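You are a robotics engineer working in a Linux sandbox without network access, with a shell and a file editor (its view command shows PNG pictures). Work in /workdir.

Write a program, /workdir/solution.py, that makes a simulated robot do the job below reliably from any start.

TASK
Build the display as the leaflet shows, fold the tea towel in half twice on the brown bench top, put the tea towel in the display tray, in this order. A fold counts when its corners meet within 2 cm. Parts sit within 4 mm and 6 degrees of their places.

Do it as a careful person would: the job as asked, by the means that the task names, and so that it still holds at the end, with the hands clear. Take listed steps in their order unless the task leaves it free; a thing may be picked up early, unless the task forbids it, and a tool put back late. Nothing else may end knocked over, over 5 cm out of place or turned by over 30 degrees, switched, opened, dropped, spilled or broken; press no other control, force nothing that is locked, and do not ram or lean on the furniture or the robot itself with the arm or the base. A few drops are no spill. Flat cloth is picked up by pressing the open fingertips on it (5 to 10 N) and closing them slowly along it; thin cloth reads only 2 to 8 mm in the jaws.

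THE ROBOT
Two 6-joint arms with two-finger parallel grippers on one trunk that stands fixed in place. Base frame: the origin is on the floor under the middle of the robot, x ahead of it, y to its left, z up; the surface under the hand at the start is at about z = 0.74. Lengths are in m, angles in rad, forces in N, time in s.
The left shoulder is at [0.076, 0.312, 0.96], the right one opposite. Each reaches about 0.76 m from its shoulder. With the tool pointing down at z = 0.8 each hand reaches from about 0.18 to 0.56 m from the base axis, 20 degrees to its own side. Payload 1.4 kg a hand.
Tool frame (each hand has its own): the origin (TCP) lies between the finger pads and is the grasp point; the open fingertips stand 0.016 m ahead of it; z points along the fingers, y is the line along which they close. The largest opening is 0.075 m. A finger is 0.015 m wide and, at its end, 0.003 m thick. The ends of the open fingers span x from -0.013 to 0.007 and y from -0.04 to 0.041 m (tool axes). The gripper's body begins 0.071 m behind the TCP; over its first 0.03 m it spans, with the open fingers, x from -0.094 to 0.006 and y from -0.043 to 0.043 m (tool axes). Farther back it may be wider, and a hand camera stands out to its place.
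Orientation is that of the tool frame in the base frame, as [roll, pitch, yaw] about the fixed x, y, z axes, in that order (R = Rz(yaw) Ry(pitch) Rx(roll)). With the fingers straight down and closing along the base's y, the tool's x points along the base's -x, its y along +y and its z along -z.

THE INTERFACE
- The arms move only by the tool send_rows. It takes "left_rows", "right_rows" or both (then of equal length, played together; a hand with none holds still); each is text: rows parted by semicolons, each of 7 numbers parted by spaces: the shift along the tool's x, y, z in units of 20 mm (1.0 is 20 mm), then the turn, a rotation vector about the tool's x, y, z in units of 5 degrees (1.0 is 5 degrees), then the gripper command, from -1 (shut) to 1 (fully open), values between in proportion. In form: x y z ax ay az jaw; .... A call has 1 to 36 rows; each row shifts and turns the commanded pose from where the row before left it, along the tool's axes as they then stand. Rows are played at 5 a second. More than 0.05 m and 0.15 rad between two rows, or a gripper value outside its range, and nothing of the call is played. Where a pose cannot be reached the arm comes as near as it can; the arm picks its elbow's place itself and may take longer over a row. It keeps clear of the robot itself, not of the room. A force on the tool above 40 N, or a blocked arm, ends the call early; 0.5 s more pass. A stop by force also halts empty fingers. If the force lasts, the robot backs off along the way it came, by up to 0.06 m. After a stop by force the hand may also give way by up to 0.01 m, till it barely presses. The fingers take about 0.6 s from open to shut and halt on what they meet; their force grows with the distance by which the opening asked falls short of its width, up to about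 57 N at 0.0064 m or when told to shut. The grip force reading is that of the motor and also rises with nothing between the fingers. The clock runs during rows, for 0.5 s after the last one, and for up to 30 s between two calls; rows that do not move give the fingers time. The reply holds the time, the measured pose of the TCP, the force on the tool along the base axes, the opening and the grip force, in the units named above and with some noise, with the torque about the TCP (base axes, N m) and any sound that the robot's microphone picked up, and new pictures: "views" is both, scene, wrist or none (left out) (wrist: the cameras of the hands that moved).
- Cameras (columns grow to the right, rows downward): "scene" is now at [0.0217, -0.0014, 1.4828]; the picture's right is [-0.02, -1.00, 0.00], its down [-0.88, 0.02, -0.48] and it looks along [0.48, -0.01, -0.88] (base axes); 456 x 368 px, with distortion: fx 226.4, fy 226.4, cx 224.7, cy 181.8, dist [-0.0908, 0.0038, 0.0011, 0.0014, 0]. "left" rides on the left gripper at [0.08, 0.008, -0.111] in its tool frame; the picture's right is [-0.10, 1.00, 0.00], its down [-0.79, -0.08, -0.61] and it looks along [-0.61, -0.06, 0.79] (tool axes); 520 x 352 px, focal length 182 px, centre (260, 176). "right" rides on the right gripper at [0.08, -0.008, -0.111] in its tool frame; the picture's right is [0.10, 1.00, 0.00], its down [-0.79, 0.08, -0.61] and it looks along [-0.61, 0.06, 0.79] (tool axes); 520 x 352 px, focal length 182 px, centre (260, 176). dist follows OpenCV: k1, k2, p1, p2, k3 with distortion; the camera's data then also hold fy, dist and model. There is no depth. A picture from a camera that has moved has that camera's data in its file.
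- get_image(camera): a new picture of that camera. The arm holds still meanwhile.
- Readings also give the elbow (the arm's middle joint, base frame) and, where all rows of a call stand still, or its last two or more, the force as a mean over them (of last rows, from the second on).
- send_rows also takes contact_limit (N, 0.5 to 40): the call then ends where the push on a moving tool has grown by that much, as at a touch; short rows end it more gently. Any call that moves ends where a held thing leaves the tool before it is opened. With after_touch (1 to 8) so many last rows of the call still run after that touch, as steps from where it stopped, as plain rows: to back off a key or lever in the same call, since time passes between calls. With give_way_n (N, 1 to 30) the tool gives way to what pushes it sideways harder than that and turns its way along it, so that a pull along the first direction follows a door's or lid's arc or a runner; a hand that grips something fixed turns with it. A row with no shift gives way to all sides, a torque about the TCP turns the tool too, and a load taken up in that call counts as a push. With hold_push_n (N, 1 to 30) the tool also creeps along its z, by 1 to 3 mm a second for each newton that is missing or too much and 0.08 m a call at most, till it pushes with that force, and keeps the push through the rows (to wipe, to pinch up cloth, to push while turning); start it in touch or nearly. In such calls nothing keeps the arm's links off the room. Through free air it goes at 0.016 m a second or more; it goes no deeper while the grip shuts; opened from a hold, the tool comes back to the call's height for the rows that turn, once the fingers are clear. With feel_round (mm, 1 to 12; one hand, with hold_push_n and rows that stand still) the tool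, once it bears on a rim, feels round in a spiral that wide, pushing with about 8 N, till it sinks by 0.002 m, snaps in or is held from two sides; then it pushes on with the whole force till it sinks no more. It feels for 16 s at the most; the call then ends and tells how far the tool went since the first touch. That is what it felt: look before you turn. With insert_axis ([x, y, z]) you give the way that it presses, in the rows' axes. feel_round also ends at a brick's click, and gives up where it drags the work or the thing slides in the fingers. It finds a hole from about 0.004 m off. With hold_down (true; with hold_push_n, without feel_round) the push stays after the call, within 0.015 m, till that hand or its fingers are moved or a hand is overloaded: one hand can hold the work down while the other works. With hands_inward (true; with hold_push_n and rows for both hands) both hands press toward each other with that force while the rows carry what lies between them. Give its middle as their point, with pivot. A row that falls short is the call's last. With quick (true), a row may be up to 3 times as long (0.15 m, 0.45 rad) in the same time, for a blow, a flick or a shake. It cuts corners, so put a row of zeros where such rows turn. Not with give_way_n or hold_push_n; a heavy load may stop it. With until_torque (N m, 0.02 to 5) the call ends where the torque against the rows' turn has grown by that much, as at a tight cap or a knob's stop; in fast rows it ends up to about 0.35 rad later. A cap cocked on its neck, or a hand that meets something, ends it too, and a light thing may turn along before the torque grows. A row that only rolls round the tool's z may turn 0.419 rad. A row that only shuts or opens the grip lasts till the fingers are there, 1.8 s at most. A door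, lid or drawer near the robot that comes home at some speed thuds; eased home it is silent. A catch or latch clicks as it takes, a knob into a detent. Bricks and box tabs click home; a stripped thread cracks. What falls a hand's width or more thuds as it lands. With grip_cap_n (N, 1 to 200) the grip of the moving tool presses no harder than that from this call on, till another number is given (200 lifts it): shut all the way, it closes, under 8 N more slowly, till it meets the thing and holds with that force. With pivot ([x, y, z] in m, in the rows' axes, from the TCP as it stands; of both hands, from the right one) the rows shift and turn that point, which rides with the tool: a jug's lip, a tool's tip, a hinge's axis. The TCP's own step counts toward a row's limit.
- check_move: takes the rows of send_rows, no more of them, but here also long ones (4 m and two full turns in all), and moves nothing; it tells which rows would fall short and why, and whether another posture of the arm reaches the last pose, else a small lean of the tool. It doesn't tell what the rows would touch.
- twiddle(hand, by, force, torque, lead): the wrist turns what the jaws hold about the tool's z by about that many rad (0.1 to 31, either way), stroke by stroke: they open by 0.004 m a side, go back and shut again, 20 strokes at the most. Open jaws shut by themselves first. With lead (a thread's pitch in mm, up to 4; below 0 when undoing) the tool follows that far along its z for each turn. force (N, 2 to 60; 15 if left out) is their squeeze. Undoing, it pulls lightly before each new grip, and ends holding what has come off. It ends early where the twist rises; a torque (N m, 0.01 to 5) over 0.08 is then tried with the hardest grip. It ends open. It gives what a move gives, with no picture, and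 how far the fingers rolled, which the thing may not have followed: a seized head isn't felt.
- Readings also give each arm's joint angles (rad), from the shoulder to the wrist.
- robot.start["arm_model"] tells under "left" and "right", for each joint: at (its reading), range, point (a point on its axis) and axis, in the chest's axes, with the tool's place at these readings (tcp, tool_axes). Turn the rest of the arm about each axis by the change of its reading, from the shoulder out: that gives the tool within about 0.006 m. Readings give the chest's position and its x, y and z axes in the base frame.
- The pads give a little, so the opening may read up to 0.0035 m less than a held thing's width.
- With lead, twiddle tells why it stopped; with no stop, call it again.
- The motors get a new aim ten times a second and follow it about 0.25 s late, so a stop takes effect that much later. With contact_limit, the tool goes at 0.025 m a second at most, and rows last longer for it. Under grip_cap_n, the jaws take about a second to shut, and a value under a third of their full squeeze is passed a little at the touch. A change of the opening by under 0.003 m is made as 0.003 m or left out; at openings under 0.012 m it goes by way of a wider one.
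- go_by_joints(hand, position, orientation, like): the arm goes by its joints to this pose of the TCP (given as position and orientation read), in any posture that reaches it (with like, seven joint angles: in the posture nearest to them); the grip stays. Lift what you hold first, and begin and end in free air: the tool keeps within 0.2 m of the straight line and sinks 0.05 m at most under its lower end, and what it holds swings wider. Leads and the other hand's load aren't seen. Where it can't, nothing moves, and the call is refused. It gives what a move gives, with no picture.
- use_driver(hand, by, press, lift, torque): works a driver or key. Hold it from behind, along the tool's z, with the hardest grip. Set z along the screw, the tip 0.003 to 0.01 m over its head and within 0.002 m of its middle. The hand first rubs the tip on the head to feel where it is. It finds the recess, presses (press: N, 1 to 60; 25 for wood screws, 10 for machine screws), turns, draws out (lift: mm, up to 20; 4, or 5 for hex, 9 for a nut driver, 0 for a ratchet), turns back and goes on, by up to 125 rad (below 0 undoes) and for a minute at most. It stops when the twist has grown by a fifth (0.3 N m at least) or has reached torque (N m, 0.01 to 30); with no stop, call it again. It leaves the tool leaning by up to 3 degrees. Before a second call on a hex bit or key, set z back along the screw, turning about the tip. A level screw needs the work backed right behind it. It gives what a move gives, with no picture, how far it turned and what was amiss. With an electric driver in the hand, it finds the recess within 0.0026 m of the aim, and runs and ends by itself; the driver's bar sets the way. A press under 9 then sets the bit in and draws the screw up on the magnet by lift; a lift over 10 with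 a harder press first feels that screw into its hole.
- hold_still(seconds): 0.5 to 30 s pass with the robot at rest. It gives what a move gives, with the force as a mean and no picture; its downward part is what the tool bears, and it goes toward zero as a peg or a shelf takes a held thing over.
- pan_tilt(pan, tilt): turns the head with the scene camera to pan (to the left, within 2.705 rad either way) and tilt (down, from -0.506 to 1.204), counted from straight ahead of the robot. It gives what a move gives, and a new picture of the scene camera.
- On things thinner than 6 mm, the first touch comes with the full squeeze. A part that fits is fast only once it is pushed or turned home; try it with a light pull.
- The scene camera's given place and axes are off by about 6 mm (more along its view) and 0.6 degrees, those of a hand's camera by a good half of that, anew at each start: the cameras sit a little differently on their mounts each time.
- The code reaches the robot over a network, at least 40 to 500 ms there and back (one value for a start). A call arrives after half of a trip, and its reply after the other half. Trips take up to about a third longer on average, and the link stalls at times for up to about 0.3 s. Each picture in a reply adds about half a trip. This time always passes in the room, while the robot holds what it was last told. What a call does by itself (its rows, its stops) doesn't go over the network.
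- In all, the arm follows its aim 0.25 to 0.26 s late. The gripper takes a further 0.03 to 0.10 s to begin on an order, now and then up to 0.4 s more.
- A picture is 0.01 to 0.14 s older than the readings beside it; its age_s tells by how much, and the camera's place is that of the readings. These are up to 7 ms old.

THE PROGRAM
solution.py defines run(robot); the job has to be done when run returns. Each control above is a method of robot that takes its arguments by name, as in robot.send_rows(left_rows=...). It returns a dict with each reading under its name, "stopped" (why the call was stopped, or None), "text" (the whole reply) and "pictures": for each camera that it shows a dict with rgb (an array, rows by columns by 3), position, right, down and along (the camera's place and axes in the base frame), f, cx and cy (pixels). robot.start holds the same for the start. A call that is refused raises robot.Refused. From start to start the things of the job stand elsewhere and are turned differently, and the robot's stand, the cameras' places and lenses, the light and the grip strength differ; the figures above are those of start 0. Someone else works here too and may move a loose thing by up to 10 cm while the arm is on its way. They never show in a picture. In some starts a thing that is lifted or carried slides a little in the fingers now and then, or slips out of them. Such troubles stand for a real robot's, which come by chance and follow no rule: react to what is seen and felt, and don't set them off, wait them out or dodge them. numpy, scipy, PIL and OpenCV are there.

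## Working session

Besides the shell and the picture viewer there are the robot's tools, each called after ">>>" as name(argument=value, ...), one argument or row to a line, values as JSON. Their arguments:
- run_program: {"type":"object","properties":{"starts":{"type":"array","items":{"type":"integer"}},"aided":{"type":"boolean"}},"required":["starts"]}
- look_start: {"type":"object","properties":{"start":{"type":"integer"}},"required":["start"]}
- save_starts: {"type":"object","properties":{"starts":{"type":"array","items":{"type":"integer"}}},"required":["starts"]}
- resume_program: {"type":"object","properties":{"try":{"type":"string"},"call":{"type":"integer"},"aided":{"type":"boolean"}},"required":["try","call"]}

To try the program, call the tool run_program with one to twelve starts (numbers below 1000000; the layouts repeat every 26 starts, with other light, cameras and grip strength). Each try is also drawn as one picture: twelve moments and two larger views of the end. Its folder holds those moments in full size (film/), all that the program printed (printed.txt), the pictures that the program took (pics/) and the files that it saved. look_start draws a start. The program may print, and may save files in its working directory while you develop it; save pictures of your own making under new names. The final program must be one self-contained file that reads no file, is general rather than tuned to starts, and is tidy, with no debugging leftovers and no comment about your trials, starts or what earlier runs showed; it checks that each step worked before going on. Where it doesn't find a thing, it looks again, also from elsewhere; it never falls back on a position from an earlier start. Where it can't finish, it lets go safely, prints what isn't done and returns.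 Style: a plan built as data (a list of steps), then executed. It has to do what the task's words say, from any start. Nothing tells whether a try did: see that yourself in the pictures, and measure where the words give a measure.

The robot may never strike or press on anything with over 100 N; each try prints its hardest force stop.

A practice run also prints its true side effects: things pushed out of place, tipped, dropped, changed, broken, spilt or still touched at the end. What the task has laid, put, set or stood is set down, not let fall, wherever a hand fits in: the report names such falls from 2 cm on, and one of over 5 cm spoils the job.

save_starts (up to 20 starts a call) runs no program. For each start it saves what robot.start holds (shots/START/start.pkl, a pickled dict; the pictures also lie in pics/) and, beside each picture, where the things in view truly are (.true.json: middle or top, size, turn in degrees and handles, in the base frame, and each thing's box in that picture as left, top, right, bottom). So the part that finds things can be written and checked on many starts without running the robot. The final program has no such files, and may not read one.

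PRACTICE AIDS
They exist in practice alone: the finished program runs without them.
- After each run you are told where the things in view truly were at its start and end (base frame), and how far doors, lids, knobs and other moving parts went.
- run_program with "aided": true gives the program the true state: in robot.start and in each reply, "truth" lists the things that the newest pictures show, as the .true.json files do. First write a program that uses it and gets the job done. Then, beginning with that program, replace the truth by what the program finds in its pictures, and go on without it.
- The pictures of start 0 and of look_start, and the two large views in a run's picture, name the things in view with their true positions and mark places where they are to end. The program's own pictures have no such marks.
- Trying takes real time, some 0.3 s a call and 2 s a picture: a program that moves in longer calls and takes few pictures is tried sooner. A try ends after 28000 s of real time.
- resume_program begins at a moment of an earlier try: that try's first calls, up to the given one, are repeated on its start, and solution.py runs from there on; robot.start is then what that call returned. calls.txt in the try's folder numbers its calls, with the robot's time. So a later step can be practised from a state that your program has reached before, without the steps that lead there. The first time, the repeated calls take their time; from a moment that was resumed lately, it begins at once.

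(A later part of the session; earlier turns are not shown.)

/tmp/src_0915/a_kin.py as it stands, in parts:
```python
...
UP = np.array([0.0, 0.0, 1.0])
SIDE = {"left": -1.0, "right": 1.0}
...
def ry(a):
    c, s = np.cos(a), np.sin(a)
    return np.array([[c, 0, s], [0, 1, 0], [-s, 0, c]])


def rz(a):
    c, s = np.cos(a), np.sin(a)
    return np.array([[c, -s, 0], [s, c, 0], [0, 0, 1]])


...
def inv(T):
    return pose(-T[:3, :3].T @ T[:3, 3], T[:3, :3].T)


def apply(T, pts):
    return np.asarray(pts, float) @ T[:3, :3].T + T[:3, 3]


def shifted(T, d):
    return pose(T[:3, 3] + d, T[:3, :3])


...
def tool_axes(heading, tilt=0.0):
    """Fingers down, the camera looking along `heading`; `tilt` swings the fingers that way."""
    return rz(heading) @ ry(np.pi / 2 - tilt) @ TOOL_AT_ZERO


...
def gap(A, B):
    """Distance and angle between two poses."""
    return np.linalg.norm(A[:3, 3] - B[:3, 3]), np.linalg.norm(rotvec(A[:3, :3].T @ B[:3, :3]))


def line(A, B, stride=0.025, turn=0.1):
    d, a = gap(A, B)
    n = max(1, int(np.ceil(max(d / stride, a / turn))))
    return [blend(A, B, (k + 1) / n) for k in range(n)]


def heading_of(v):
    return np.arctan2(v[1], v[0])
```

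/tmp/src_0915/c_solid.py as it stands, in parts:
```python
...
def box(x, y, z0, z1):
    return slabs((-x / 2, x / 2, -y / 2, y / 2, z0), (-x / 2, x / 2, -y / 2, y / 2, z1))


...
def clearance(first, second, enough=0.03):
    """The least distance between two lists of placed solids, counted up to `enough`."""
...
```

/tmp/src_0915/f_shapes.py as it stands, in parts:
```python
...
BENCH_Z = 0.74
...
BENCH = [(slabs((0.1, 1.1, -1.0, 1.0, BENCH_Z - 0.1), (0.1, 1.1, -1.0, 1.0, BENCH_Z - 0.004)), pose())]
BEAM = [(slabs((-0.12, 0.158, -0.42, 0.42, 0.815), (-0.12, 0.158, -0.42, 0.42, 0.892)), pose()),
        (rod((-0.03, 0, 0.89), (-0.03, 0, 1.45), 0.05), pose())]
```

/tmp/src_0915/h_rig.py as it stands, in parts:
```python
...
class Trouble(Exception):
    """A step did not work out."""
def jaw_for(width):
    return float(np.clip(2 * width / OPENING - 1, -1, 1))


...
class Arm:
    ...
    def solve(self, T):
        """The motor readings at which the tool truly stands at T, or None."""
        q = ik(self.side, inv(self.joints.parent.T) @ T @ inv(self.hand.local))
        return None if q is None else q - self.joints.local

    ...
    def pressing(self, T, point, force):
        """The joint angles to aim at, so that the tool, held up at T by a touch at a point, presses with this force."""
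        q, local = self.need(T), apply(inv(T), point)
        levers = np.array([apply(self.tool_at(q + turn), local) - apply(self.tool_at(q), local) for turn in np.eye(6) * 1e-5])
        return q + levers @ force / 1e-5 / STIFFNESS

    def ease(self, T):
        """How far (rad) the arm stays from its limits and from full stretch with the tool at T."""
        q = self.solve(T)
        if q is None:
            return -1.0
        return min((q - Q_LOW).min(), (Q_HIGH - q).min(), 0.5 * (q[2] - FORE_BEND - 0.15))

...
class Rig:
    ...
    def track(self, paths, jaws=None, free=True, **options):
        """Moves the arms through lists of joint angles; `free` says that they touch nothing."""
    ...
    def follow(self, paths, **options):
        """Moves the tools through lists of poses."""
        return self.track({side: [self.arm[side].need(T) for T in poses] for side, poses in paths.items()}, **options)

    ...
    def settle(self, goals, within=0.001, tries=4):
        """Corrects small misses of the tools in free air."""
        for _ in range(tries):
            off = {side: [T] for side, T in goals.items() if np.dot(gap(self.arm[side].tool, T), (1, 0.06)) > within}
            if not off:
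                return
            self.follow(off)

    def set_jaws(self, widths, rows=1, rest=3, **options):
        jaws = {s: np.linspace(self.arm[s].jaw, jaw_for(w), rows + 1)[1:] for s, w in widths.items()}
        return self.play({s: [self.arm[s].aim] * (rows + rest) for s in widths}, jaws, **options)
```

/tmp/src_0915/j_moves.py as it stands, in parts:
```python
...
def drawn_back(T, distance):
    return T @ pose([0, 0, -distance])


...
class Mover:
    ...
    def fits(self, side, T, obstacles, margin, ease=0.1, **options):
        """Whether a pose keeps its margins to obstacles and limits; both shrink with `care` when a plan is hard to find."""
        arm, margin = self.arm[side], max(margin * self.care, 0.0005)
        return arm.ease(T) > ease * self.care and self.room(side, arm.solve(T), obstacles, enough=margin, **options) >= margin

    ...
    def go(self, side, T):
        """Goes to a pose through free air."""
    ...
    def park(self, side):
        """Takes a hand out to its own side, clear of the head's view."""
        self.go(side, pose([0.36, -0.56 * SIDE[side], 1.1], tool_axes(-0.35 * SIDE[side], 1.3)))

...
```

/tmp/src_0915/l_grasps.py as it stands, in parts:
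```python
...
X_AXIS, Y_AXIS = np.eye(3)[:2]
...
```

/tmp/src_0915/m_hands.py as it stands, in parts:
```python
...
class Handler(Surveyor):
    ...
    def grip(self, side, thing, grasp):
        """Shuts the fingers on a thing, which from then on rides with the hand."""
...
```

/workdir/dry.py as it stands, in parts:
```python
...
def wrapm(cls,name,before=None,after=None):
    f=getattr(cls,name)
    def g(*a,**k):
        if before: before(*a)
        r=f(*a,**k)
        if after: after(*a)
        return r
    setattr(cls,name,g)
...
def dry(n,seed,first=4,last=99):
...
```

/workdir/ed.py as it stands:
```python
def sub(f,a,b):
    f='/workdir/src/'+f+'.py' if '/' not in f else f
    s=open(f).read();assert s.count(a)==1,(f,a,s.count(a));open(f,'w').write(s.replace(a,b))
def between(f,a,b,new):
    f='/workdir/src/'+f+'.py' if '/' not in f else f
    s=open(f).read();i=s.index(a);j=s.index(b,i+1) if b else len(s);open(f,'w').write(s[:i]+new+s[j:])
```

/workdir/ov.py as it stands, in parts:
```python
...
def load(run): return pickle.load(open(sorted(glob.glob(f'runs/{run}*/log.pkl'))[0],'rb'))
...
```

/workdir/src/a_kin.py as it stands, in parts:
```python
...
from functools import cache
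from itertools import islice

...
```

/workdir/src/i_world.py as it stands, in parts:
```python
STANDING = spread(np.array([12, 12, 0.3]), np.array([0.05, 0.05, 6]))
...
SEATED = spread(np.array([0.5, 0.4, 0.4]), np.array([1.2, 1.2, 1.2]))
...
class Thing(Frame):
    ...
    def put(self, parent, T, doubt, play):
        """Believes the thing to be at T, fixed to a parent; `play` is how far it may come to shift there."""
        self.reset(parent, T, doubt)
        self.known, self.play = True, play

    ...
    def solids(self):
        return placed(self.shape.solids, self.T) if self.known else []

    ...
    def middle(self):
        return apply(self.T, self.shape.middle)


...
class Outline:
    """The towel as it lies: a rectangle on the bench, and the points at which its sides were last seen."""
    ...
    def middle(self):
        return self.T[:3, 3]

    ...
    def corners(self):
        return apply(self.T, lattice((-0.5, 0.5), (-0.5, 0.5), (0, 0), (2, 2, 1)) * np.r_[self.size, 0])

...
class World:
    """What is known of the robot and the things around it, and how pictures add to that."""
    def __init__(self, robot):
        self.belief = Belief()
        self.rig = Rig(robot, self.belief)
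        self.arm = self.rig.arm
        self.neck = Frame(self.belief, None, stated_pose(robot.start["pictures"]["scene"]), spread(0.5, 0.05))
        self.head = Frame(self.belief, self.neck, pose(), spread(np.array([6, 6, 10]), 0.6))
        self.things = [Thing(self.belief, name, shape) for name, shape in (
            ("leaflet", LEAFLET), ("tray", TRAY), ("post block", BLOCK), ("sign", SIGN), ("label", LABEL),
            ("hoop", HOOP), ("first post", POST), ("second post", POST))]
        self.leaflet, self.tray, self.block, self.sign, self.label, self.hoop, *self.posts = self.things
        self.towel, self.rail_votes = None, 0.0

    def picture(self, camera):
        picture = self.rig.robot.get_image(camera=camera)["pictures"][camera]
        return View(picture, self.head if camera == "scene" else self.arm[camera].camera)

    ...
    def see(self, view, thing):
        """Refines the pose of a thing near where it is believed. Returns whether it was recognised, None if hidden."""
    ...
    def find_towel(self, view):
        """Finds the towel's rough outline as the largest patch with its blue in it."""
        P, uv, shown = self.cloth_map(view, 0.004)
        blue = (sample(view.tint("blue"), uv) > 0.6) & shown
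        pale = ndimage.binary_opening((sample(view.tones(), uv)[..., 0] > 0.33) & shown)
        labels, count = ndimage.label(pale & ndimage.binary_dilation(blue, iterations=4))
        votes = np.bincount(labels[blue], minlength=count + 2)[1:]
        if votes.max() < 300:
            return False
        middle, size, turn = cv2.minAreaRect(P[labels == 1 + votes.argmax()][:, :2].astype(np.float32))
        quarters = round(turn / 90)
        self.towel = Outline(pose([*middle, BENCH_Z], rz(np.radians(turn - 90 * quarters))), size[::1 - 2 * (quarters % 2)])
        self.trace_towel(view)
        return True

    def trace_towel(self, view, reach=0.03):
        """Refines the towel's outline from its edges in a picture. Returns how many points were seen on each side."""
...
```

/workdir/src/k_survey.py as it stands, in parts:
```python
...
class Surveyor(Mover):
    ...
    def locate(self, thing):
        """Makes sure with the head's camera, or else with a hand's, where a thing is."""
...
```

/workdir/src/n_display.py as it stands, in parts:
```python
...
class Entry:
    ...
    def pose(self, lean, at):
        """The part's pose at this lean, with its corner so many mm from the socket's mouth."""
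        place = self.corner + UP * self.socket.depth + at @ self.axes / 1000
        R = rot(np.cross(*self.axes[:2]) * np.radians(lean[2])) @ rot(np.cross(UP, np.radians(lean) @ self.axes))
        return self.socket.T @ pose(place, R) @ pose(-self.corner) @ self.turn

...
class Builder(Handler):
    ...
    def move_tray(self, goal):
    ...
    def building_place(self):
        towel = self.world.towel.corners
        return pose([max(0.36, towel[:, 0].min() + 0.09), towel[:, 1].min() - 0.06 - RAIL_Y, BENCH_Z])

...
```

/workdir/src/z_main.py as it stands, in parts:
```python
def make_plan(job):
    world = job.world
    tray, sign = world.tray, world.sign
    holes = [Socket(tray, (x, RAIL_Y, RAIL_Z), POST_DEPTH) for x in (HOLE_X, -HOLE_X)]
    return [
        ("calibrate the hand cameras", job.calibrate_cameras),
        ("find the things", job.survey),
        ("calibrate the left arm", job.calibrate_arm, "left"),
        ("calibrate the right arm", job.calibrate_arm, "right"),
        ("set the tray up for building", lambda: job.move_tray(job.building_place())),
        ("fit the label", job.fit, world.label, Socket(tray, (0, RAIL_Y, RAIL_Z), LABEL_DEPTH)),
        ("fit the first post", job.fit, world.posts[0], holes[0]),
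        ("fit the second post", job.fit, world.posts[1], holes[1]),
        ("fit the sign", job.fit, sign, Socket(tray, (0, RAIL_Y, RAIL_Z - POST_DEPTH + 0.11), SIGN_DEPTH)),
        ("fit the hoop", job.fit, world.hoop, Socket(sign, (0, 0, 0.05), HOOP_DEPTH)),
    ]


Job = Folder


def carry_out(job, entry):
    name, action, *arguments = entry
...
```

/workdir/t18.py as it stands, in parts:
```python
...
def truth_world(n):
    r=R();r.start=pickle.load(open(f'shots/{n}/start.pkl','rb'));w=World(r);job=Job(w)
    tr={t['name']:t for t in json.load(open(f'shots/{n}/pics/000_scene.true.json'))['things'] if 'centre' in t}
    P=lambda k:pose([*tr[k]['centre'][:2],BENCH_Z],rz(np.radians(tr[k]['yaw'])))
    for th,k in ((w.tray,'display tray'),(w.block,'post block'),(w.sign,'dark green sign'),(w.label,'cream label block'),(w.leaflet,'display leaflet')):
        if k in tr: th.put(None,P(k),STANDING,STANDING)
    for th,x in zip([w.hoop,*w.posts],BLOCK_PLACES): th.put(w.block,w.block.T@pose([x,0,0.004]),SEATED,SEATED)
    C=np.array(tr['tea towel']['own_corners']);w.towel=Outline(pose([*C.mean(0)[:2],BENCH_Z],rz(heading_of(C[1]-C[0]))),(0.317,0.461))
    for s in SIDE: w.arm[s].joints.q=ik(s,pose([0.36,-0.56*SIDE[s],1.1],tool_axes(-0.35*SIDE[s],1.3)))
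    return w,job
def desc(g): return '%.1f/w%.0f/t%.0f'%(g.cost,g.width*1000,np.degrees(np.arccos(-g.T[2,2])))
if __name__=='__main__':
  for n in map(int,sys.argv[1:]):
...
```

```bash
cd /workdir && cat > src/o_towel.py <<'E'


TIPS = np.array([0, 0, 0.017])
PAR = dict(opening=0.06, force=8.0, lean=0.6, sweep=0.05, rows=12, inset=0.018, off=0.004, drag=5.0, apart=0.13, pull=0.002, carry=0.05)
TILTS = (0, -0.2, 0.2, -0.4, 0.4, 0.55, 0.68)


def touch_pose(along, heading, tilt):
    """A tool pose with the fingertips on the y axis of a frame on the bench."""
    return pose([0, along, 0.001 + 0.005 * abs(np.sin(tilt))], tool_axes(heading, tilt)) @ pose(-TIPS)


def footprint(T, size, height=0.01):
    return [(box(*size, 0, height), T)]


class Lay:
    """Lifting the towel by a crease and laying it down behind that; a crease's frame has its y along it."""

    def __init__(self, towel, turn, goal, doubling=True):
        self.towel, self.turn, self.goal = towel, pose(R=rz(turn)), goal
        across, self.width = np.abs(self.turn[:2, :2] @ towel.size)
        self.opening = PAR["opening"] if doubling else PAR["carry"]
        self.off = 0.0 if doubling else across / 2 - self.opening / 2 - PAR["off"]
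        self.depth = across / 2 + self.off
        self.lean, self.sweep, self.clear = (PAR["lean"], PAR["sweep"], 0.02) if doubling else (0.0, 0.015, 0.05)

    @property
    def crease(self):
        return self.towel.T @ self.turn @ pose([self.off, 0, 0])

    @property
    def ground(self):
        """The part of the bench that the cloth passes over as it is laid."""
        return footprint(self.goal @ pose([-(self.depth + self.sweep - 0.02) / 2, 0, 0]), (self.depth + self.sweep, self.width), 0.15)

    def legs(self):
        length, lean, start = self.depth - self.opening / 2, ry(self.lean), self.crease
        stops = [(start, 0.008), (shifted(start, UP * 0.03), 0.014), (start @ pose(UP * (length + self.clear), lean), 0.02),
                 (self.goal @ pose([-length - self.sweep, 0, length + self.clear], lean), 0.012),
                 (self.goal @ pose([-length - self.sweep, 0, length + 0.01], lean), 0.012),
                 (self.goal @ pose([0.025 - length, 0, length - 0.015], lean), 0.012),
                 (self.goal @ pose([0, 0, 0.004 + 0.02 * self.lean], lean), 0)]
        return [line(A, B, stride, 0.08) for (A, stride), (B, _) in zip(stops, stops[1:])]

    def frames(self):
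        return [self.crease] + [S for leg in self.legs() for S in leg[::-5][::-1]]


class Folder(Builder):
    """Folds the towel by lifting it along its middle and laying it down to one side."""

    def view_towel(self):
        for side in SIDE:
            self.park(side)
        if not self.world.find_towel(self.world.picture("scene")):
            raise Trouble("the towel is not to be seen")

    def touches(self, frames, apart, headings, width):
        """How both hands best follow these frames with their fingertips so far to each side on y: a rating and their poses."""
        way, choices = np.sign(frames[0][1, 1] + frames[-1][1, 1]), []
        tall = [s for thing in self.world.things if thing is not self.world.tray for s in thing.solids] + BEAM
        for side, s in SIDE.items():
            arm, rated = self.arm[side], []
            for G, tilt in [(touch_pose(-s * way * apart, s * way * heading, tilt), tilt) for heading in headings for tilt in TILTS]:
                poses = [shifted(frames[0] @ G, UP * 0.05), drawn_back(frames[-1] @ G, 0.05)] + [S @ G for S in frames]
                if all(arm.ease(T) > 0.08 * self.care for T in poses):
                    rated.append((min(0.3, *map(arm.ease, poses)) - 0.3 * abs(tilt), G, poses))
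            choices.append(rated)

        @cache
        def clear(k, j):
            side, poses = list(SIDE)[k], choices[k][j][2]
            return all(self.fits(side, T, tall, 0.02, 0, width=width)
                       and self.fits(side, T, self.world.tray.solids + BENCH, 0.004, 0, width=width / 3) for T in poses)

        for (i, left), (j, right) in sorted(product(*map(enumerate, choices)), key=lambda pair: -pair[0][1][0] - pair[1][1][0]):
            arms = ([arm.solids(arm.solve(T), width) for arm, T in zip(self.arm.values(), pair)] for pair in zip(left[2], right[2]))
            if all(clearance(*pair) > 0.012 + 0.012 * self.care for pair in arms) and clear(0, i) and clear(1, j):
                return left[0] + right[0], {"left": left[1], "right": right[1]}
        return None

    def best_of(self, options, what):
        """The first of the options, in order of cost, for which a way is found."""
        options = sorted(options, key=lambda option: option[0])
        for self.care in (1.0, 0.4):
            for _, plan, *arguments in options:
                found = plan(*arguments)
                if found:
                    return (*arguments, found)
        raise Trouble(f"no way to {what}")

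    def others(self, *left_out):
        return [s for thing in self.world.things if thing not in left_out for s in thing.solids]

    def plan_lay(self, lay):
        if lay.off or clearance(lay.ground, self.others()) > 0.02 * self.care:
            found = self.touches(lay.frames(), lay.width / 2 - PAR["inset"], [np.pi / 2], lay.opening)
            return found and found[1]

    def come_down(self, frame, touches, width):
        """Brings the fingertips to just over the towel, placed by what their cameras see. Returns their poses on it."""
        world, poses = self.world, {}
        self.rig.set_jaws({side: width for side in SIDE})
        for side, G in touches.items():
            self.go(side, shifted(frame() @ G, UP * 0.05))
        for side, G in touches.items():
            world.trace_towel(world.picture(side))
            poses[side] = frame() @ G
        above = {side: shifted(T, UP * 0.01) for side, T in poses.items()}
        self.rig.follow({side: line(self.arm[side].tool, T, 0.012) for side, T in above.items()})
        self.rig.settle(above, 0.0012, 3)
        self.rig.follow({side: [shifted(T, UP * z) for z in (0.006, 0.003)] for side, T in poses.items()}, free=False)
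        return poses

    def bear_down(self, paths, force):
        self.rig.track({side: [self.arm[side].pressing(T, apply(T, TIPS), -UP * force * min(1, (k + 1) / 3))
                               for k, T in enumerate(poses)] for side, poses in paths.items()}, free=False)

    def lift_off(self):
        self.rig.follow({side: line(arm.tool, drawn_back(arm.tool, 0.05), 0.01) for side, arm in self.arm.items()}, free=False)

    def pinch(self, poses, opening):
        """Presses the open fingertips on the towel and shuts them slowly."""
        for _ in range(5):
            self.bear_down({side: [T] * 3 for side, T in poses.items()}, PAR["force"])
            self.note("down")
            if self.rig.set_jaws({side: 0.0 for side in SIDE}, 1 + int(max(arm.width for arm in self.arm.values()) / 0.005)):
                break
            for arm in self.arm.values():
                arm.jaw, arm.aim_known = jaw_for(arm.width - 0.002), True
        self.note("shut")
        if min(arm.width for arm in self.arm.values()) < 0.001:
            self.rig.set_jaws({side: opening for side in SIDE}, 6)
            self.lift_off()
            raise Trouble("the fingers have not caught the towel")

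    def lay(self, lay, touches):
        poses = self.come_down(lambda: lay.crease, touches, lay.opening)
        grips = {side: shifted(inv(lay.crease) @ T, Y_AXIS * PAR["pull"] * np.sign(touches[side][1, 3])) for side, T in poses.items()}
        self.pinch(poses, lay.opening)
        for k, leg in enumerate(lay.legs()):
            self.rig.follow({side: [S @ G for S in leg] for side, G in grips.items()}, free=False)
            self.note(k)
        self.rig.set_jaws({side: 0.024 if lay.lean else lay.opening for side in SIDE}, 4)
        self.lift_off()
        self.note("off")

    def note(self, tag):
        pass

    def fold(self, y):
        """Doubles the towel across the side that points more nearly away from the robot, and lays it about y."""
        self.view_towel()
        towel, near = self.world.towel, max(0.27, self.world.front + 0.03)
        turn = max(np.arange(4) * np.pi / 2, key=lambda turn: -(towel.T[:3, :3] @ rz(turn))[0, 0])
        options = [(dx + abs(dy) + 0.1 * abs(yaw), self.plan_lay, Lay(towel, turn, pose([near + dx, y + dy, BENCH_Z], rz(np.pi + yaw))))
                   for dx in (0, 0.03, 0.06, 0.1) for dy in (0, -0.04, 0.04, -0.08, 0.08) for yaw in (0,)]
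        self.lay(*self.best_of(options, "fold the towel"))

    def plan_turn(self, goal):
        towel = self.world.towel
        frames = [towel.T] + line(towel.T, goal, 0.05, 0.25)
        if all(clearance(footprint(T, towel.size), self.others()) > 0.015 * self.care for T in frames[1:]):
            found = self.touches(frames, PAR["apart"], np.radians([0, 45, 90, 135, 180, -135, -90, -45]), 0.0)
            return found and found[1]

    def turn_towel(self):
        """Slides the doubled towel round under the fingertips, so that both hands can reach its middle."""
        self.view_towel()
        towel, front = self.world.towel, self.world.front
        options = []
        for yaw, x, y in product(np.radians([-90, -72, 72, 90]), max(0.33, front + 0.15) + np.arange(5) * 0.025, (-0.08, 0, 0.08, 0.16)):
            goal = pose([x, y, BENCH_Z], rz(yaw))
            overhang = max(0, front - Outline(goal, towel.size).corners[:, 0].min())
            options.append((3 * overhang + gap(towel.T, goal) @ np.array([1, 0.1]) + max(0, y * yaw) + 2 * max(0, x - 0.44),
                            self.plan_turn, goal))
        goal, touches = self.best_of(options, "turn the towel")
        poses = self.come_down(lambda: towel.T, touches, 0.0)
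        frames = [towel.T] * 3 + line(towel.T, goal, 0.012, 0.07) + [goal]
        self.bear_down({side: [S @ inv(towel.T) @ T for S in frames] for side, T in poses.items()}, PAR["drag"])
        self.note("turned")
        self.lift_off()

    def stow_lay(self, towel, tray):
        turn = max(np.arange(4) * np.pi / 2, key=lambda turn: -(towel.T[:3, :3] @ rz(turn))[0, 0])
        return Lay(towel, turn, tray @ pose([0, -0.105, 0.005], rz(-np.pi / 2)), False)

    def fetch_tray(self):
        """Brings the tray beside the folded towel, with the display on its far side."""
        self.view_towel()
        towel, tray = self.world.towel, self.world.tray
        self.move_tray(pose([max(0.385, self.world.front + 0.17), towel.corners[:, 1].min() - 0.15, BENCH_Z], rz(-np.pi / 2)))

    def stow_towel(self):
        self.view_towel()
        self.locate(self.world.tray)
        self.lay(*self.best_of([(0, self.plan_lay, self.stow_lay(self.world.towel, self.world.tray.T))], "lay the towel in the tray"))

    def waiting_place(self):
        return pose([max(0.36, self.world.front + 0.18), self.world.towel.corners[:, 1].min() - 0.27, BENCH_Z], rz(-np.pi / 2))
E
python3 - <<'E'
from ed import *
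sub('a_kin','import islice','import islice, product')
sub('i_world','self.towel, self.rail_votes = None, 0.0','self.towel, self.front, self.rail_votes = None, None, 0.0')
sub('i_world','''        self.trace_towel(view)
        return True
''','''        self.trace_towel(view)
        self.front = self.front or self.towel.corners[:, 0].min() - 0.025
        return True
''')
sub('z_main','''HOOP_DEPTH)),
''','''HOOP_DEPTH)),
        ("slide the tray aside", lambda: job.move_tray(job.waiting_place())),
        ("fold the towel once", lambda: job.fold(world.towel.middle[1])),
        ("turn the towel", job.turn_towel),
        ("fold the towel again", job.fold, 0.14),
        ("fetch the tray", job.fetch_tray),
        ("lay the towel in the tray", job.stow_towel),
''')
sub('/workdir/t18.py',"(0.317,0.461))\n","(0.317,0.461));w.front=C[:,0].min()-0.025\n    w.leaflet.put(None,pickle.load(open('leaflets.pkl','rb'))[n],STANDING,STANDING)\n")
E
cat > t30.py <<'E'
from dry import *
import dry as D,os
World.find_towel=lambda w,v:True
World.trace_towel=lambda w,v:None
desc=lambda p:' '.join('%s%.0f'%(h[0],np.degrees(np.arcsin(np.clip(G[2,0],-1,1)))*-1) for h,G in p.items())
def lay(job,L,p):
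    g=L.goal;D.F.notes.append('%s %.0f '%(g[:2,3].round(2),np.degrees(heading_of(-g[:3,0])))+desc(p)+('' if job.care==1 else '!'))
    t=job.world.towel;t.size=np.array([L.depth,L.width]);t.T=g@pose([-L.depth/2,0,0],rz(np.pi));D.F.grip.update(left=0,right=0)
wrapm(Job,'lay',lambda j,*a:D.F.grip.update(left=.002,right=.002),lay)
b=Job.best_of
def best(job,o,what):
    r=b(job,o,what);D.F.last=r
    if 'turn' in what: D.F.notes.append('%s %.0f oh%.0f'%(r[0][:2,3].round(2),np.degrees(heading_of(r[0][:3,0])),100*(job.world.front-Outline(r[0],job.world.towel.size).corners[:,0].min()))+('' if job.care==1 else '!'))
    return r
Job.best_of=best
wrapm(Job,'turn_towel',after=lambda j:setattr(j.world.towel,'T',D.F.last[0]))
def plan(job):
    w=job.world;w.tray.put(None,job.building_place(),STANDING,STANDING)
    for name,f,*a in make_plan(job):
        if name.startswith('fit'): a[0].put(a[1].host,a[1].T,SEATED,SEATED)
    return make_plan(job)[10:]
D.make_plan=plan
if __name__=='__main__':
  for n in map(int,sys.argv[1:]): dry(n,0,0)
E
export OMP_NUM_THREADS=1; (timeout 500 python3 t30.py 0 1 2 3 &  timeout 500 python3 t30.py 9 11 19 20; wait) | cut -c1-260
```

```text
0 | d | [0.34 0.11] -0 l-23 r0 | [0.48 0.08] -90 oh1 | [0.34 0.14] -0 l23 r39 | d | FAIL Trouble('no way to lay the towel in the tray')best_of < best < stow_towel < dry 1s
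9 | d | [0.33 0.06] -0 l-11 r0 | [0.4  0.08] -72 oh-1 | [0.33 0.14] -0 l39 r32 | d | [ 0.28 -0.09] 0 l39 r39 2s
1 | d | [0.38 0.03] -0 l0 r0 | [0.5 0. ] -90 oh8 | [0.38 0.1 ] -0 l23 r39 | d | FAIL Trouble('no way to lay the towel in the tray')best_of < best < stow_towel < dry 1s
2 | d | [ 0.34 -0.09] -0 l0 r-23 | [ 0.48 -0.08] 90 oh1 | [0.34 0.06] -0 l32 r32 | d | FAIL Trouble('no way to lay the towel in the tray')best_of < best < stow_towel < dry 1s
11 | d | [0.33 0.04] -0 l-11 r0 | [0.44 0.08] -90 oh1 | [0.33 0.06] -0 l32 r32 | d | FAIL Trouble('no way to lay the towel in the tray')best_of < best < stow_towel < dry 2s
19 | d | [0.33 0.11] -0 l-23 r11 | [0.47 0.08] -90 oh6 | [0.36 0.14] -0 l23 r39 | d | FAIL Trouble('no way to lay the towel in the tray')best_of < best < stow_towel < dry 1s
20 | d | [0.33 0.09] -0 l-23 r0 | [0.42 0.08] -90 oh8! | [0.33 0.14] -0 l39 r32 | d | FAIL Trouble('no way to lay the towel in the tray')best_of < best < stow_towel < dry 1s
3 | d | [0.33 0.  ] -0 l0 r0 | [0.33 0.  ] -72 oh9 | [0.33 0.14] -0 l23 r39! | d(0.4) | FAIL Trouble('no way to lay the towel in the tray')best_of < best < stow_towel < dry 3s
```

```bash
cd /workdir && python3 - <<'E'
from ed import *
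sub('o_towel','(PAR["lean"], PAR["sweep"], 0.02) if doubling else (0.0, 0.015, 0.05)','(PAR["lean"], PAR["sweep"], 0.02) if doubling else (0.0, 0.015, 0.045)')
sub('o_towel','self.depth - self.opening / 2, ry(self.lean), self.crease','self.depth - self.opening / 2, ry(0.6), self.crease')
sub('o_towel','0.004 + 0.02 * self.lean], lean), 0)]','0.004 + 0.02 * self.lean], ry(self.lean)), 0)]')
between('o_towel','    def fetch_tray','    def stow_towel','''    def plan_stow(self, T):
        tray, towel = self.world.tray, self.world.towel
        before, tray.local = tray.local, T
        display = [s for thing in self.world.things if tray in (thing, thing.parent) for s in thing.solids]
        standing = [s for thing in (self.world.leaflet, self.world.block) for s in thing.solids]
        found = clearance(display, standing + footprint(towel.T, towel.size)) > 0.012 and self.plan_lay(self.stow_lay(towel, T))
        tray.local = before
        return found

    def fetch_tray(self):
        """Brings the tray beside the folded towel, with the display on its far side."""
        self.view_towel()
        edge, near = self.world.towel.corners[:, 1].min(), max(0.36, self.world.front + 0.15)
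        options = [(abs(dx - 0.02) + 2 * abs(dy - 0.015) + 0.1 * abs(yaw), self.plan_stow,
                    pose([near + dx, edge - 0.135 - dy, BENCH_Z], rz(yaw - np.pi / 2)))
                   for dx, dy, yaw in product((0, 0.02, 0.04, 0.06), (0, 0.015, 0.04), (-0.3, -0.15, 0, 0.15, 0.3))]
        self.move_tray(self.best_of(options, "set the tray beside the towel")[0])

''')
sub('o_towel','options = [(dx + abs(dy) + 0.1 * abs(yaw)','options = [(dx + 2 * abs(dy) + 0.1 * abs(yaw)')
sub('o_towel','for yaw in (0,)]','for yaw in (0, -0.25, 0.25)]')
E
sed -i "s/    if 'turn' in what: D.F.notes/    if 'beside' in what: D.F.notes.append('%s %.0f'%(r[0][:2,3].round(2),np.degrees(heading_of(r[0][:3,0]))+90)+('' if job.care==1 else '!'))\n    if 'turn' in what: D.F.notes/" t30.py
export OMP_NUM_THREADS=1; (timeout 500 python3 t30.py 0 1 2 3 4 5 6 7 8 10 12 13 14 &  timeout 500 python3 t30.py 9 11 19 20 15 16 17 18 21 22 23 24 25; wait) | sed 's/best_of.*//' | cut -c1-200
```

```text
0 | d | [0.34 0.11] -0 l-23 r0 | [0.48 0.08] -90 oh1 | [0.34 0.14] -0 l23 r39 | [ 0.42 -0.09] 0 d | [ 0.32 -0.09] -0 l23 r39 2s
9 | d | [0.33 0.06] -0 l-11 r0 | [0.4  0.08] -72 oh-1 | [0.33 0.14] -0 l39 r32 | [ 0.38 -0.09] 0 d | [ 0.27 -0.09] 0 l23 r39 3s
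1 | d | [0.38 0.03] -0 l0 r0 | [0.5 0. ] -90 oh8 | [0.38 0.14] -14 l23 r39 | [ 0.5  -0.14] 0 d | [ 0.39 -0.14] 0 l32 r32 1s
11 | d | [0.33 0.04] -0 l-11 r0 | [0.44 0.08] -90 oh1 | [0.37 0.14] -14 l23 r39 | [ 0.38 -0.14] 0 d | [ 0.28 -0.14] 0 l23 r39 3s
2 | d | [ 0.34 -0.09] -0 l0 r-23 | [ 0.48 -0.08] 90 oh1 | [0.34 0.1 ] -14 l39 r23 | [ 0.4  -0.18] 0 d | [ 0.3  -0.18] 0 l23 r39 2s
19 | d | [0.33 0.11] -0 l-23 r11 | [0.47 0.08] -90 oh6 | [0.36 0.14] -0 l23 r39 | [ 0.47 -0.09] 0 d | [ 0.36 -0.09] 0 l23 r39 1s
20 | d | [0.33 0.09] -0 l-23 r0 | [0.42 0.08] -90 oh8! | [0.33 0.14] -0 l39 r32 | [ 0.44 -0.09] 0 d | [ 0.34 -0.09] -0 l23 r39 2s
15 | d | [0.33 0.11] -0 l-23 r0 | [0.43 0.08] -90 oh1 | [0.37 0.14] -14 l23 r39 | [ 0.38 -0.14] 0 d | [ 0.27 -0.14] -0 l23 r39 2s
3 | d | [0.33 0.  ] -0 l0 r0 | [0.33 0.  ] -72 oh9 | [0.33 0.14] -0 l23 r39! | [ 0.38 -0.09] 0 d | [ 0.27 -0.09] 0 l23 r39 6s
4 | d | [ 0.32 -0.02] -0 l-11 r-11 | [0.46 0.  ] -90 oh3 | [0.35 0.14] -0 l23 r39 | [ 0.43 -0.09] 0 d | [ 0.33 -0.09] 0 l23 r39 2s
16 | d | [0.33 0.04] -0 l-11 r0 | [0.44 0.  ] -72 oh-1 | [0.37 0.14] -14 l23 r39 | [ 0.38 -0.14] 0 d | [ 0.27 -0.14] 0 l23 r39 3s
17 | d | [0.34 0.06] -0 l-11 r0 | [0.48 0.08] -90 oh1 | [0.34 0.14] -0 l23 r39 | [ 0.42 -0.09] 0 d | [ 0.32 -0.09] 0 l23 r39 3s
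5 | d | [ 0.34 -0.04] -14 l0 r-23 | [0.48 0.  ] -90 oh1 | [0.38 0.1 ] -14 l23 r39 | [ 0.42 -0.18] 0 d | [ 0.32 -0.18] 0 l39 r23 3s
18 | d | [ 0.34 -0.09] -0 l0 r-23 | [ 0.48 -0.08] 90 oh1 | [0.34 0.06] -14 l39 r23 | [ 0.42 -0.22] 0 d | [ 0.32 -0.22] 0 l39 r23 2s
6 | d | [ 0.33 -0.1 ] -0 l0 r-23 | [ 0.36 -0.08] 72 oh9 | [0.33 0.1 ] -0 l32 r32 | [ 0.38 -0.13] 0 d | [ 0.28 -0.13] 0 l23 r39 4s
21 | d | [ 0.33 -0.05] -0 l0 r-11 | [ 0.4  -0.08] 72 oh1 | [0.37 0.1 ] -0 l23 r39 | [ 0.38 -0.13] 0 d | [ 0.27 -0.13] 0 l23 r39 3s
7 | d | [0.34 0.06] -0 l-11 r0 | [0.43 0.  ] -90 oh6 | [0.34 0.14] -0 l39 r39 | [ 0.42 -0.09] 0 d | [ 0.32 -0.09] 0 l23 r39 3s
22 | d | [ 0.33 -0.04] -0 l0 r-23 | [0.35 0.16] 72 oh9 | [0.33 0.14] -0 l11 r39! | [ 0.38 -0.09] 0 d | [ 0.27 -0.09] 0 l23 r39 4s
8 | d | [0.33 0.04] -0 l-11 r0 | [0.41 0.  ] 72 oh7 | [0.33 0.14] -0 l39 r32 | [ 0.4  -0.09] 0 d | [ 0.3  -0.09] 0 l23 r39 3s
23 | d | [ 0.34 -0.09] -0 l0 r-23 | [0.43 0.  ] -90 oh6 | [0.34 0.1 ] -14 l39 r23 | [ 0.42 -0.18] 0 d | [ 0.32 -0.18] 0 l39 r23 3s
10 | d | [0.33 0.07] -0 l-11 r0 | [0.44 0.  ] -90 oh1 | [0.37 0.1 ] -14 l23 r39 | [ 0.38 -0.18] 0 d | [ 0.28 -0.18] 0 l39 r23 4s
24 | d | [0.33 0.03] -0 l-11 r0 | [0.44 0.  ] -90 oh1 | [0.33 0.14] -0 l39 r32 | [ 0.39 -0.09] 0 d | [ 0.28 -0.09] 0 l23 r39 2s
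25 | d | [0.34 0.07] -0 l-11 r0 | [0.5  0.08] -90 oh3 | [0.34 0.14] -0 l39 r32 | [ 0.48 -0.09] 0 d | [ 0.37 -0.09] 0 l39 r23 1s
12 | d | [ 0.37 -0.04] -0 l0 r0 | [ 0.43 -0.08] 90 oh1 | [0.37 0.1 ] -0 l23 r39 | [ 0.38 -0.13] 0 d | [ 0.27 -0.13] 0 l23 r39 3s
13 | d | [0.33 0.01] -0 l-11 r0 | [0.43 0.  ] -90 oh1 | [0.37 0.14] -14 l23 r39 | [ 0.38 -0.14] 0 d | [ 0.27 -0.14] 0 l23 r39 2s
14 | d | [ 0.34 -0.04] -0 l0 r-11 | [ 0.48 -0.08] 90 oh1 | [0.38 0.14] -14 l23 r39 | [ 0.42 -0.14] 0 d | [ 0.32 -0.14] 0 l32 r32 2s
```

```bash
cd /workdir && ls && wc -l src/*.py exp/*.py && cat exp/cloth1.py && cat exp/harness.py && cat mk.py
```

```text
cal1.pkl
cal2.pkl
dry.py
ed.py
exp
fit1.pkl
fit2.pkl
fit3_0.pkl
fit3_9.pkl
kin0.py
leaflets.pkl
lib.py
mk.py
mont.py
old
ov.py
pics
plot.py
runs
shots
show.py
sl.py
solution.py
src
start0
t1.py
t10.py
t11.py
t12.py
t13.py
t14.py
t15.py
t16.py
t17.py
t18.py
t19.py
t19b.py
t2.py
t20.py
t21.py
t22.py
t23.py
t24.py
t25.py
t26.py
t27.py
t28.py
t29.py
t3.py
t30.py
t31.py
t32.py
t33.py
t34.py
t4.py
t5.py
t6.py
t7.py
t8.py
t9.py
v
zoom.py
   137 src/a_kin.py
    96 src/c_solid.py
   110 src/d_view.py
   125 src/e_belief.py
    88 src/f_shapes.py
   111 src/g_match.py
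   211 src/h_rig.py
   258 src/i_world.py
   141 src/j_moves.py
   111 src/k_survey.py
    57 src/l_grasps.py
   136 src/m_hands.py
   285 src/n_display.py
   213 src/o_towel.py
    33 src/z_main.py
   102 exp/cal.py
    17 exp/cal3.py
    29 exp/cloth1.py
    19 exp/dev.py
    48 exp/dev2.py
    12 exp/e1.py
    21 exp/e2.py
    35 exp/e3.py
    26 exp/e4.py
    28 exp/e5.py
    30 exp/e6.py
    16 exp/e7.py
    28 exp/e8.py
    87 exp/harness.py
    12 exp/ins.py
    16 exp/ins2.py
    21 exp/ins3.py
    13 exp/ins4.py
    15 exp/ins5.py
    26 exp/ins6.py
     9 exp/stiff.py
  2722 total
def towel_truth():
    t=[t for t in DEV['spy'].truth if t['name']=='tea towel']
    return (np.array(t[0]['own_corners']),t[0]) if t else (None,None)
def report(job,tag):
    job.view_towel();C,t=towel_truth();o=job.world.towel
    d=lambda a,b:'(%d,%d)'%tuple((C[a]-C[b])[:2]*1000)
    print(' ',DEV['spy'].n,tag,'0-1',d(0,1),'3-2',d(3,2),*(['0-3',d(0,3),'1-2',d(1,2)] if tag!='F1' else []),'top %d'%(t['top_z']*1000-740),'size',(o.size*1000).round().astype(int))
def note(job,tag):
    hands=[h for h,a in job.arm.items() if a.tool[2,3]<1.05 and abs(a.tool[1,3])<0.5]
    if tag in ('shut',2): print('   ',DEV['spy'].n,tag,*['%s %.1f z%.1f'%(h[0],job.arm[h].width*1000,job.arm[h].tool[2,3]*1000-757) for h in hands],end='')
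    if tag in ('down','shut',2,4,'off'):
        for h in hands[-1:]: job.world.picture(h)
    if tag in (2,3): job.world.picture('scene')
Job.note=note
def experiment(job):
    n=int(re.findall(r'start(\d+)',os.getcwd())[0]);k=n//26%4
    for name,f,*a in make_plan(job)[:5]: f(*a)
    base=dict(opening=(0.05,0.07,0.035,0.05)[k],force=(7,7,7,10)[k]);print(base)
    for tag,f in (('F1',job.first_fold),('F2',job.second_fold),('T',job.stow_towel)):
        dev_save()
        for more in ({},dict(force=11),dict(force=11,opening=0.07)):
            PAR.update(base);PAR.update(more)
            try: f();break
            except Trouble as e:
                print(' ',e)
                if 'caught' not in str(e): return
        else: return
        report(job,tag)
    dev_save()


# ---- development harness ----
import pickle,os,re,glob,traceback
np.set_printoptions(precision=3, suppress=True, linewidth=190)
NAME={'tray':'display tray','post block':'post block','sign':'dark green sign','label':'cream label block','hoop':'little woven hoop','first post':'sign post','second post':'sign post'}
class Spy:
    def __init__(s,robot,n): s.robot,s.n,s.start,s.Refused,s.pending,s.truth,s.t,s.log=robot,n,robot.start,robot.Refused,None,None,0,[]
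    def flush(s):
        if s.pending:
            v,n,cam=s.pending;s.pending=None;w=DEV['job'].world
            s.log.append(dict(n=n,cam=cam,rgb=v.rgb.astype(np.uint8),T=v.T,f=v.f,centre=v.centre,dist=v.dist,truth=s.truth,notes=DEV['notes'],towel=w.towel and w.towel.corners,
                things={t.name:t.T for t in w.things if t.known},tools={h:(a.tool,a.width) for h,a in w.arm.items()},extra=DEV.pop('extra',None)))
            DEV['notes']=[]
    def __getattr__(s,name):
        def call(**k):
            s.flush();r=getattr(s.robot,name)(**k);s.n+=1;s.t=r.get('time_s',s.t);s.truth=r.get('truth',s.truth)
            if r.get('stopped'): print('  [%d] stopped: %s'%(s.n,str(r['stopped'])[:150]))
            return r
        return call
DEV=dict(notes=[])
def dev_names():
    out={k:v for k,v in globals().items() if isinstance(v,(type,Shape))}
    out['spy']=DEV['spy'];return out
def dev_save():
    names={id(v):k for k,v in dev_names().items()}
    class P(pickle.Pickler):
        def persistent_id(s,o): return names.get(id(o))
    with open('state_%d.pkl'%DEV['spy'].n,'wb') as f: P(f).dump((DEV['job'],DEV['step']))
def dev_load(path):
    names=dev_names()
    class U(pickle.Unpickler):
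        def persistent_load(s,k): return names[k]
    return U(open(path,'rb')).load()
def dev_wrap(cls,name,before=None,after=None):
    f=getattr(cls,name)
    def g(*a,**k):
        if before: before(*a)
        r=f(*a,**k)
        if after: after(r,*a)
        return r
    setattr(cls,name,g)
def dev_err(thing):
    c=[t for t in DEV['spy'].truth or [] if t['name']==NAME.get(thing.name) and 'centre' in t]
    if not c: return ''
    t=min(c,key=lambda t:np.linalg.norm(thing.middle-t['centre']))
    return '%s yaw %.0f tilt %.0f/%s'%(((thing.middle-t['centre'])*1000).round().astype(int),(np.degrees(heading_of(thing.T[:3,0]))-t['yaw']+90)%180-90,np.degrees(np.arccos(min(1,thing.T[2,2]))),t.get('tilt'))
def _pic(v,w,*a): DEV['spy'].pending=(v,DEV['spy'].n,a[0] if isinstance(a[0],str) else 'scene')
dev_wrap(World,'picture',after=_pic);dev_wrap(World,'turn_head',after=_pic)
def _match(r,m,*a): DEV.setdefault('m',[]).append('q%.2f s%.2f n%d'%(m.quality,m.score,m.count))
dev_wrap(Match,'__init__',after=_match)
def _see(r,w,v,t):
    if r is not None: DEV['notes'].append('%s %s %s u%.0f %s'%(t.name,r,'|'.join(DEV.get('m',[])[-2:]),getattr(w.belief,'surprise',0),dev_err(t)))
    DEV['m']=[]
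dev_wrap(World,'see',after=_see)
def _trace(r,w,*a): DEV['extra']=[w.towel.corners]+list(w.towel.seen)
dev_wrap(World,'trace_towel',after=_trace)
def _reach(r,e,T):
    if not DEV.setdefault('at',[]) or np.abs(DEV['at'][-1]-r).max()>1e-6: DEV['at'].append(r)
dev_wrap(Entry,'reached',after=_reach)
def _slide(r,*a):
    if CONFIG.get('verbose',1) or not r: print('  ',DEV['spy'].n,r,' '.join('%.0f,%.0f,%.1f'%tuple(o) for o in DEV['at']))
    DEV['at']=[]
dev_wrap(Job,'slide_in',after=_slide)
def _act(name):
    def f(job,*a):
        if CONFIG.get('verbose',1): print(' %d %.0fs %s'%(DEV['spy'].n,DEV['spy'].t,name),*[x if isinstance(x,str) else x.name for x in a if isinstance(x,(str,Thing))])
        dev_save()
    return f
for _n in CONFIG.get('acts','pick set_down hand_over insert drag_tray').split(): dev_wrap(Job,_n,before=_act(_n))
def run(robot):
    res=CONFIG.get('resume');spy=DEV['spy']=Spy(robot,res[1] if res else 0);t0=time.time()
    if res: job,first=dev_load(glob.glob('/workdir/runs/%s*/state_%d.pkl'%res)[0])
    else: job,first=Job(World(spy)),0
    DEV['job']=job;first=CONFIG.get('first',first)
    try:
        if 'experiment' in globals(): DEV['step']=first;return experiment(job)
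        plan=make_plan(job)
        for k,step_ in list(enumerate(plan))[first:CONFIG.get('last',99)+1]:
            if k in CONFIG.get('skip',()): continue
            DEV['step']=k;dev_save()
            if CONFIG.get('verbose',1)>1: print('%d %.0fs == %d %s'%(spy.n,spy.t,k,step_[0]))
            if not carry_out(job,step_): break
            DEV['step']=k+1;dev_save()
    except Exception as e: print(spy.n,repr(e),'<',' < '.join('%s:%d'%(f.name,f.lineno) for f in traceback.extract_tb(e.__traceback__)[::-1][:6]))
    finally:
        spy.flush();pickle.dump(spy.log,open('log.pkl','wb'));print('calls',spy.n,'sim %.0fs real %.0fs'%(spy.t,time.time()-t0))
import sys,glob
src=''.join(open(f).read() for f in sorted(glob.glob('/workdir/src/*.py')))
if sys.argv[1:]==['final']: out=src
else:
    cfg=eval('dict(%s)'%' '.join(sys.argv[1:]))
    out=src+'\nCONFIG=%r\n'%cfg+open('/workdir/exp/harness.py').read()+(open('/workdir/exp/%s.py'%cfg['exp']).read() if 'exp' in cfg else '')
compile(out,'s','exec');open('/workdir/solution.py','w').write(out)
```

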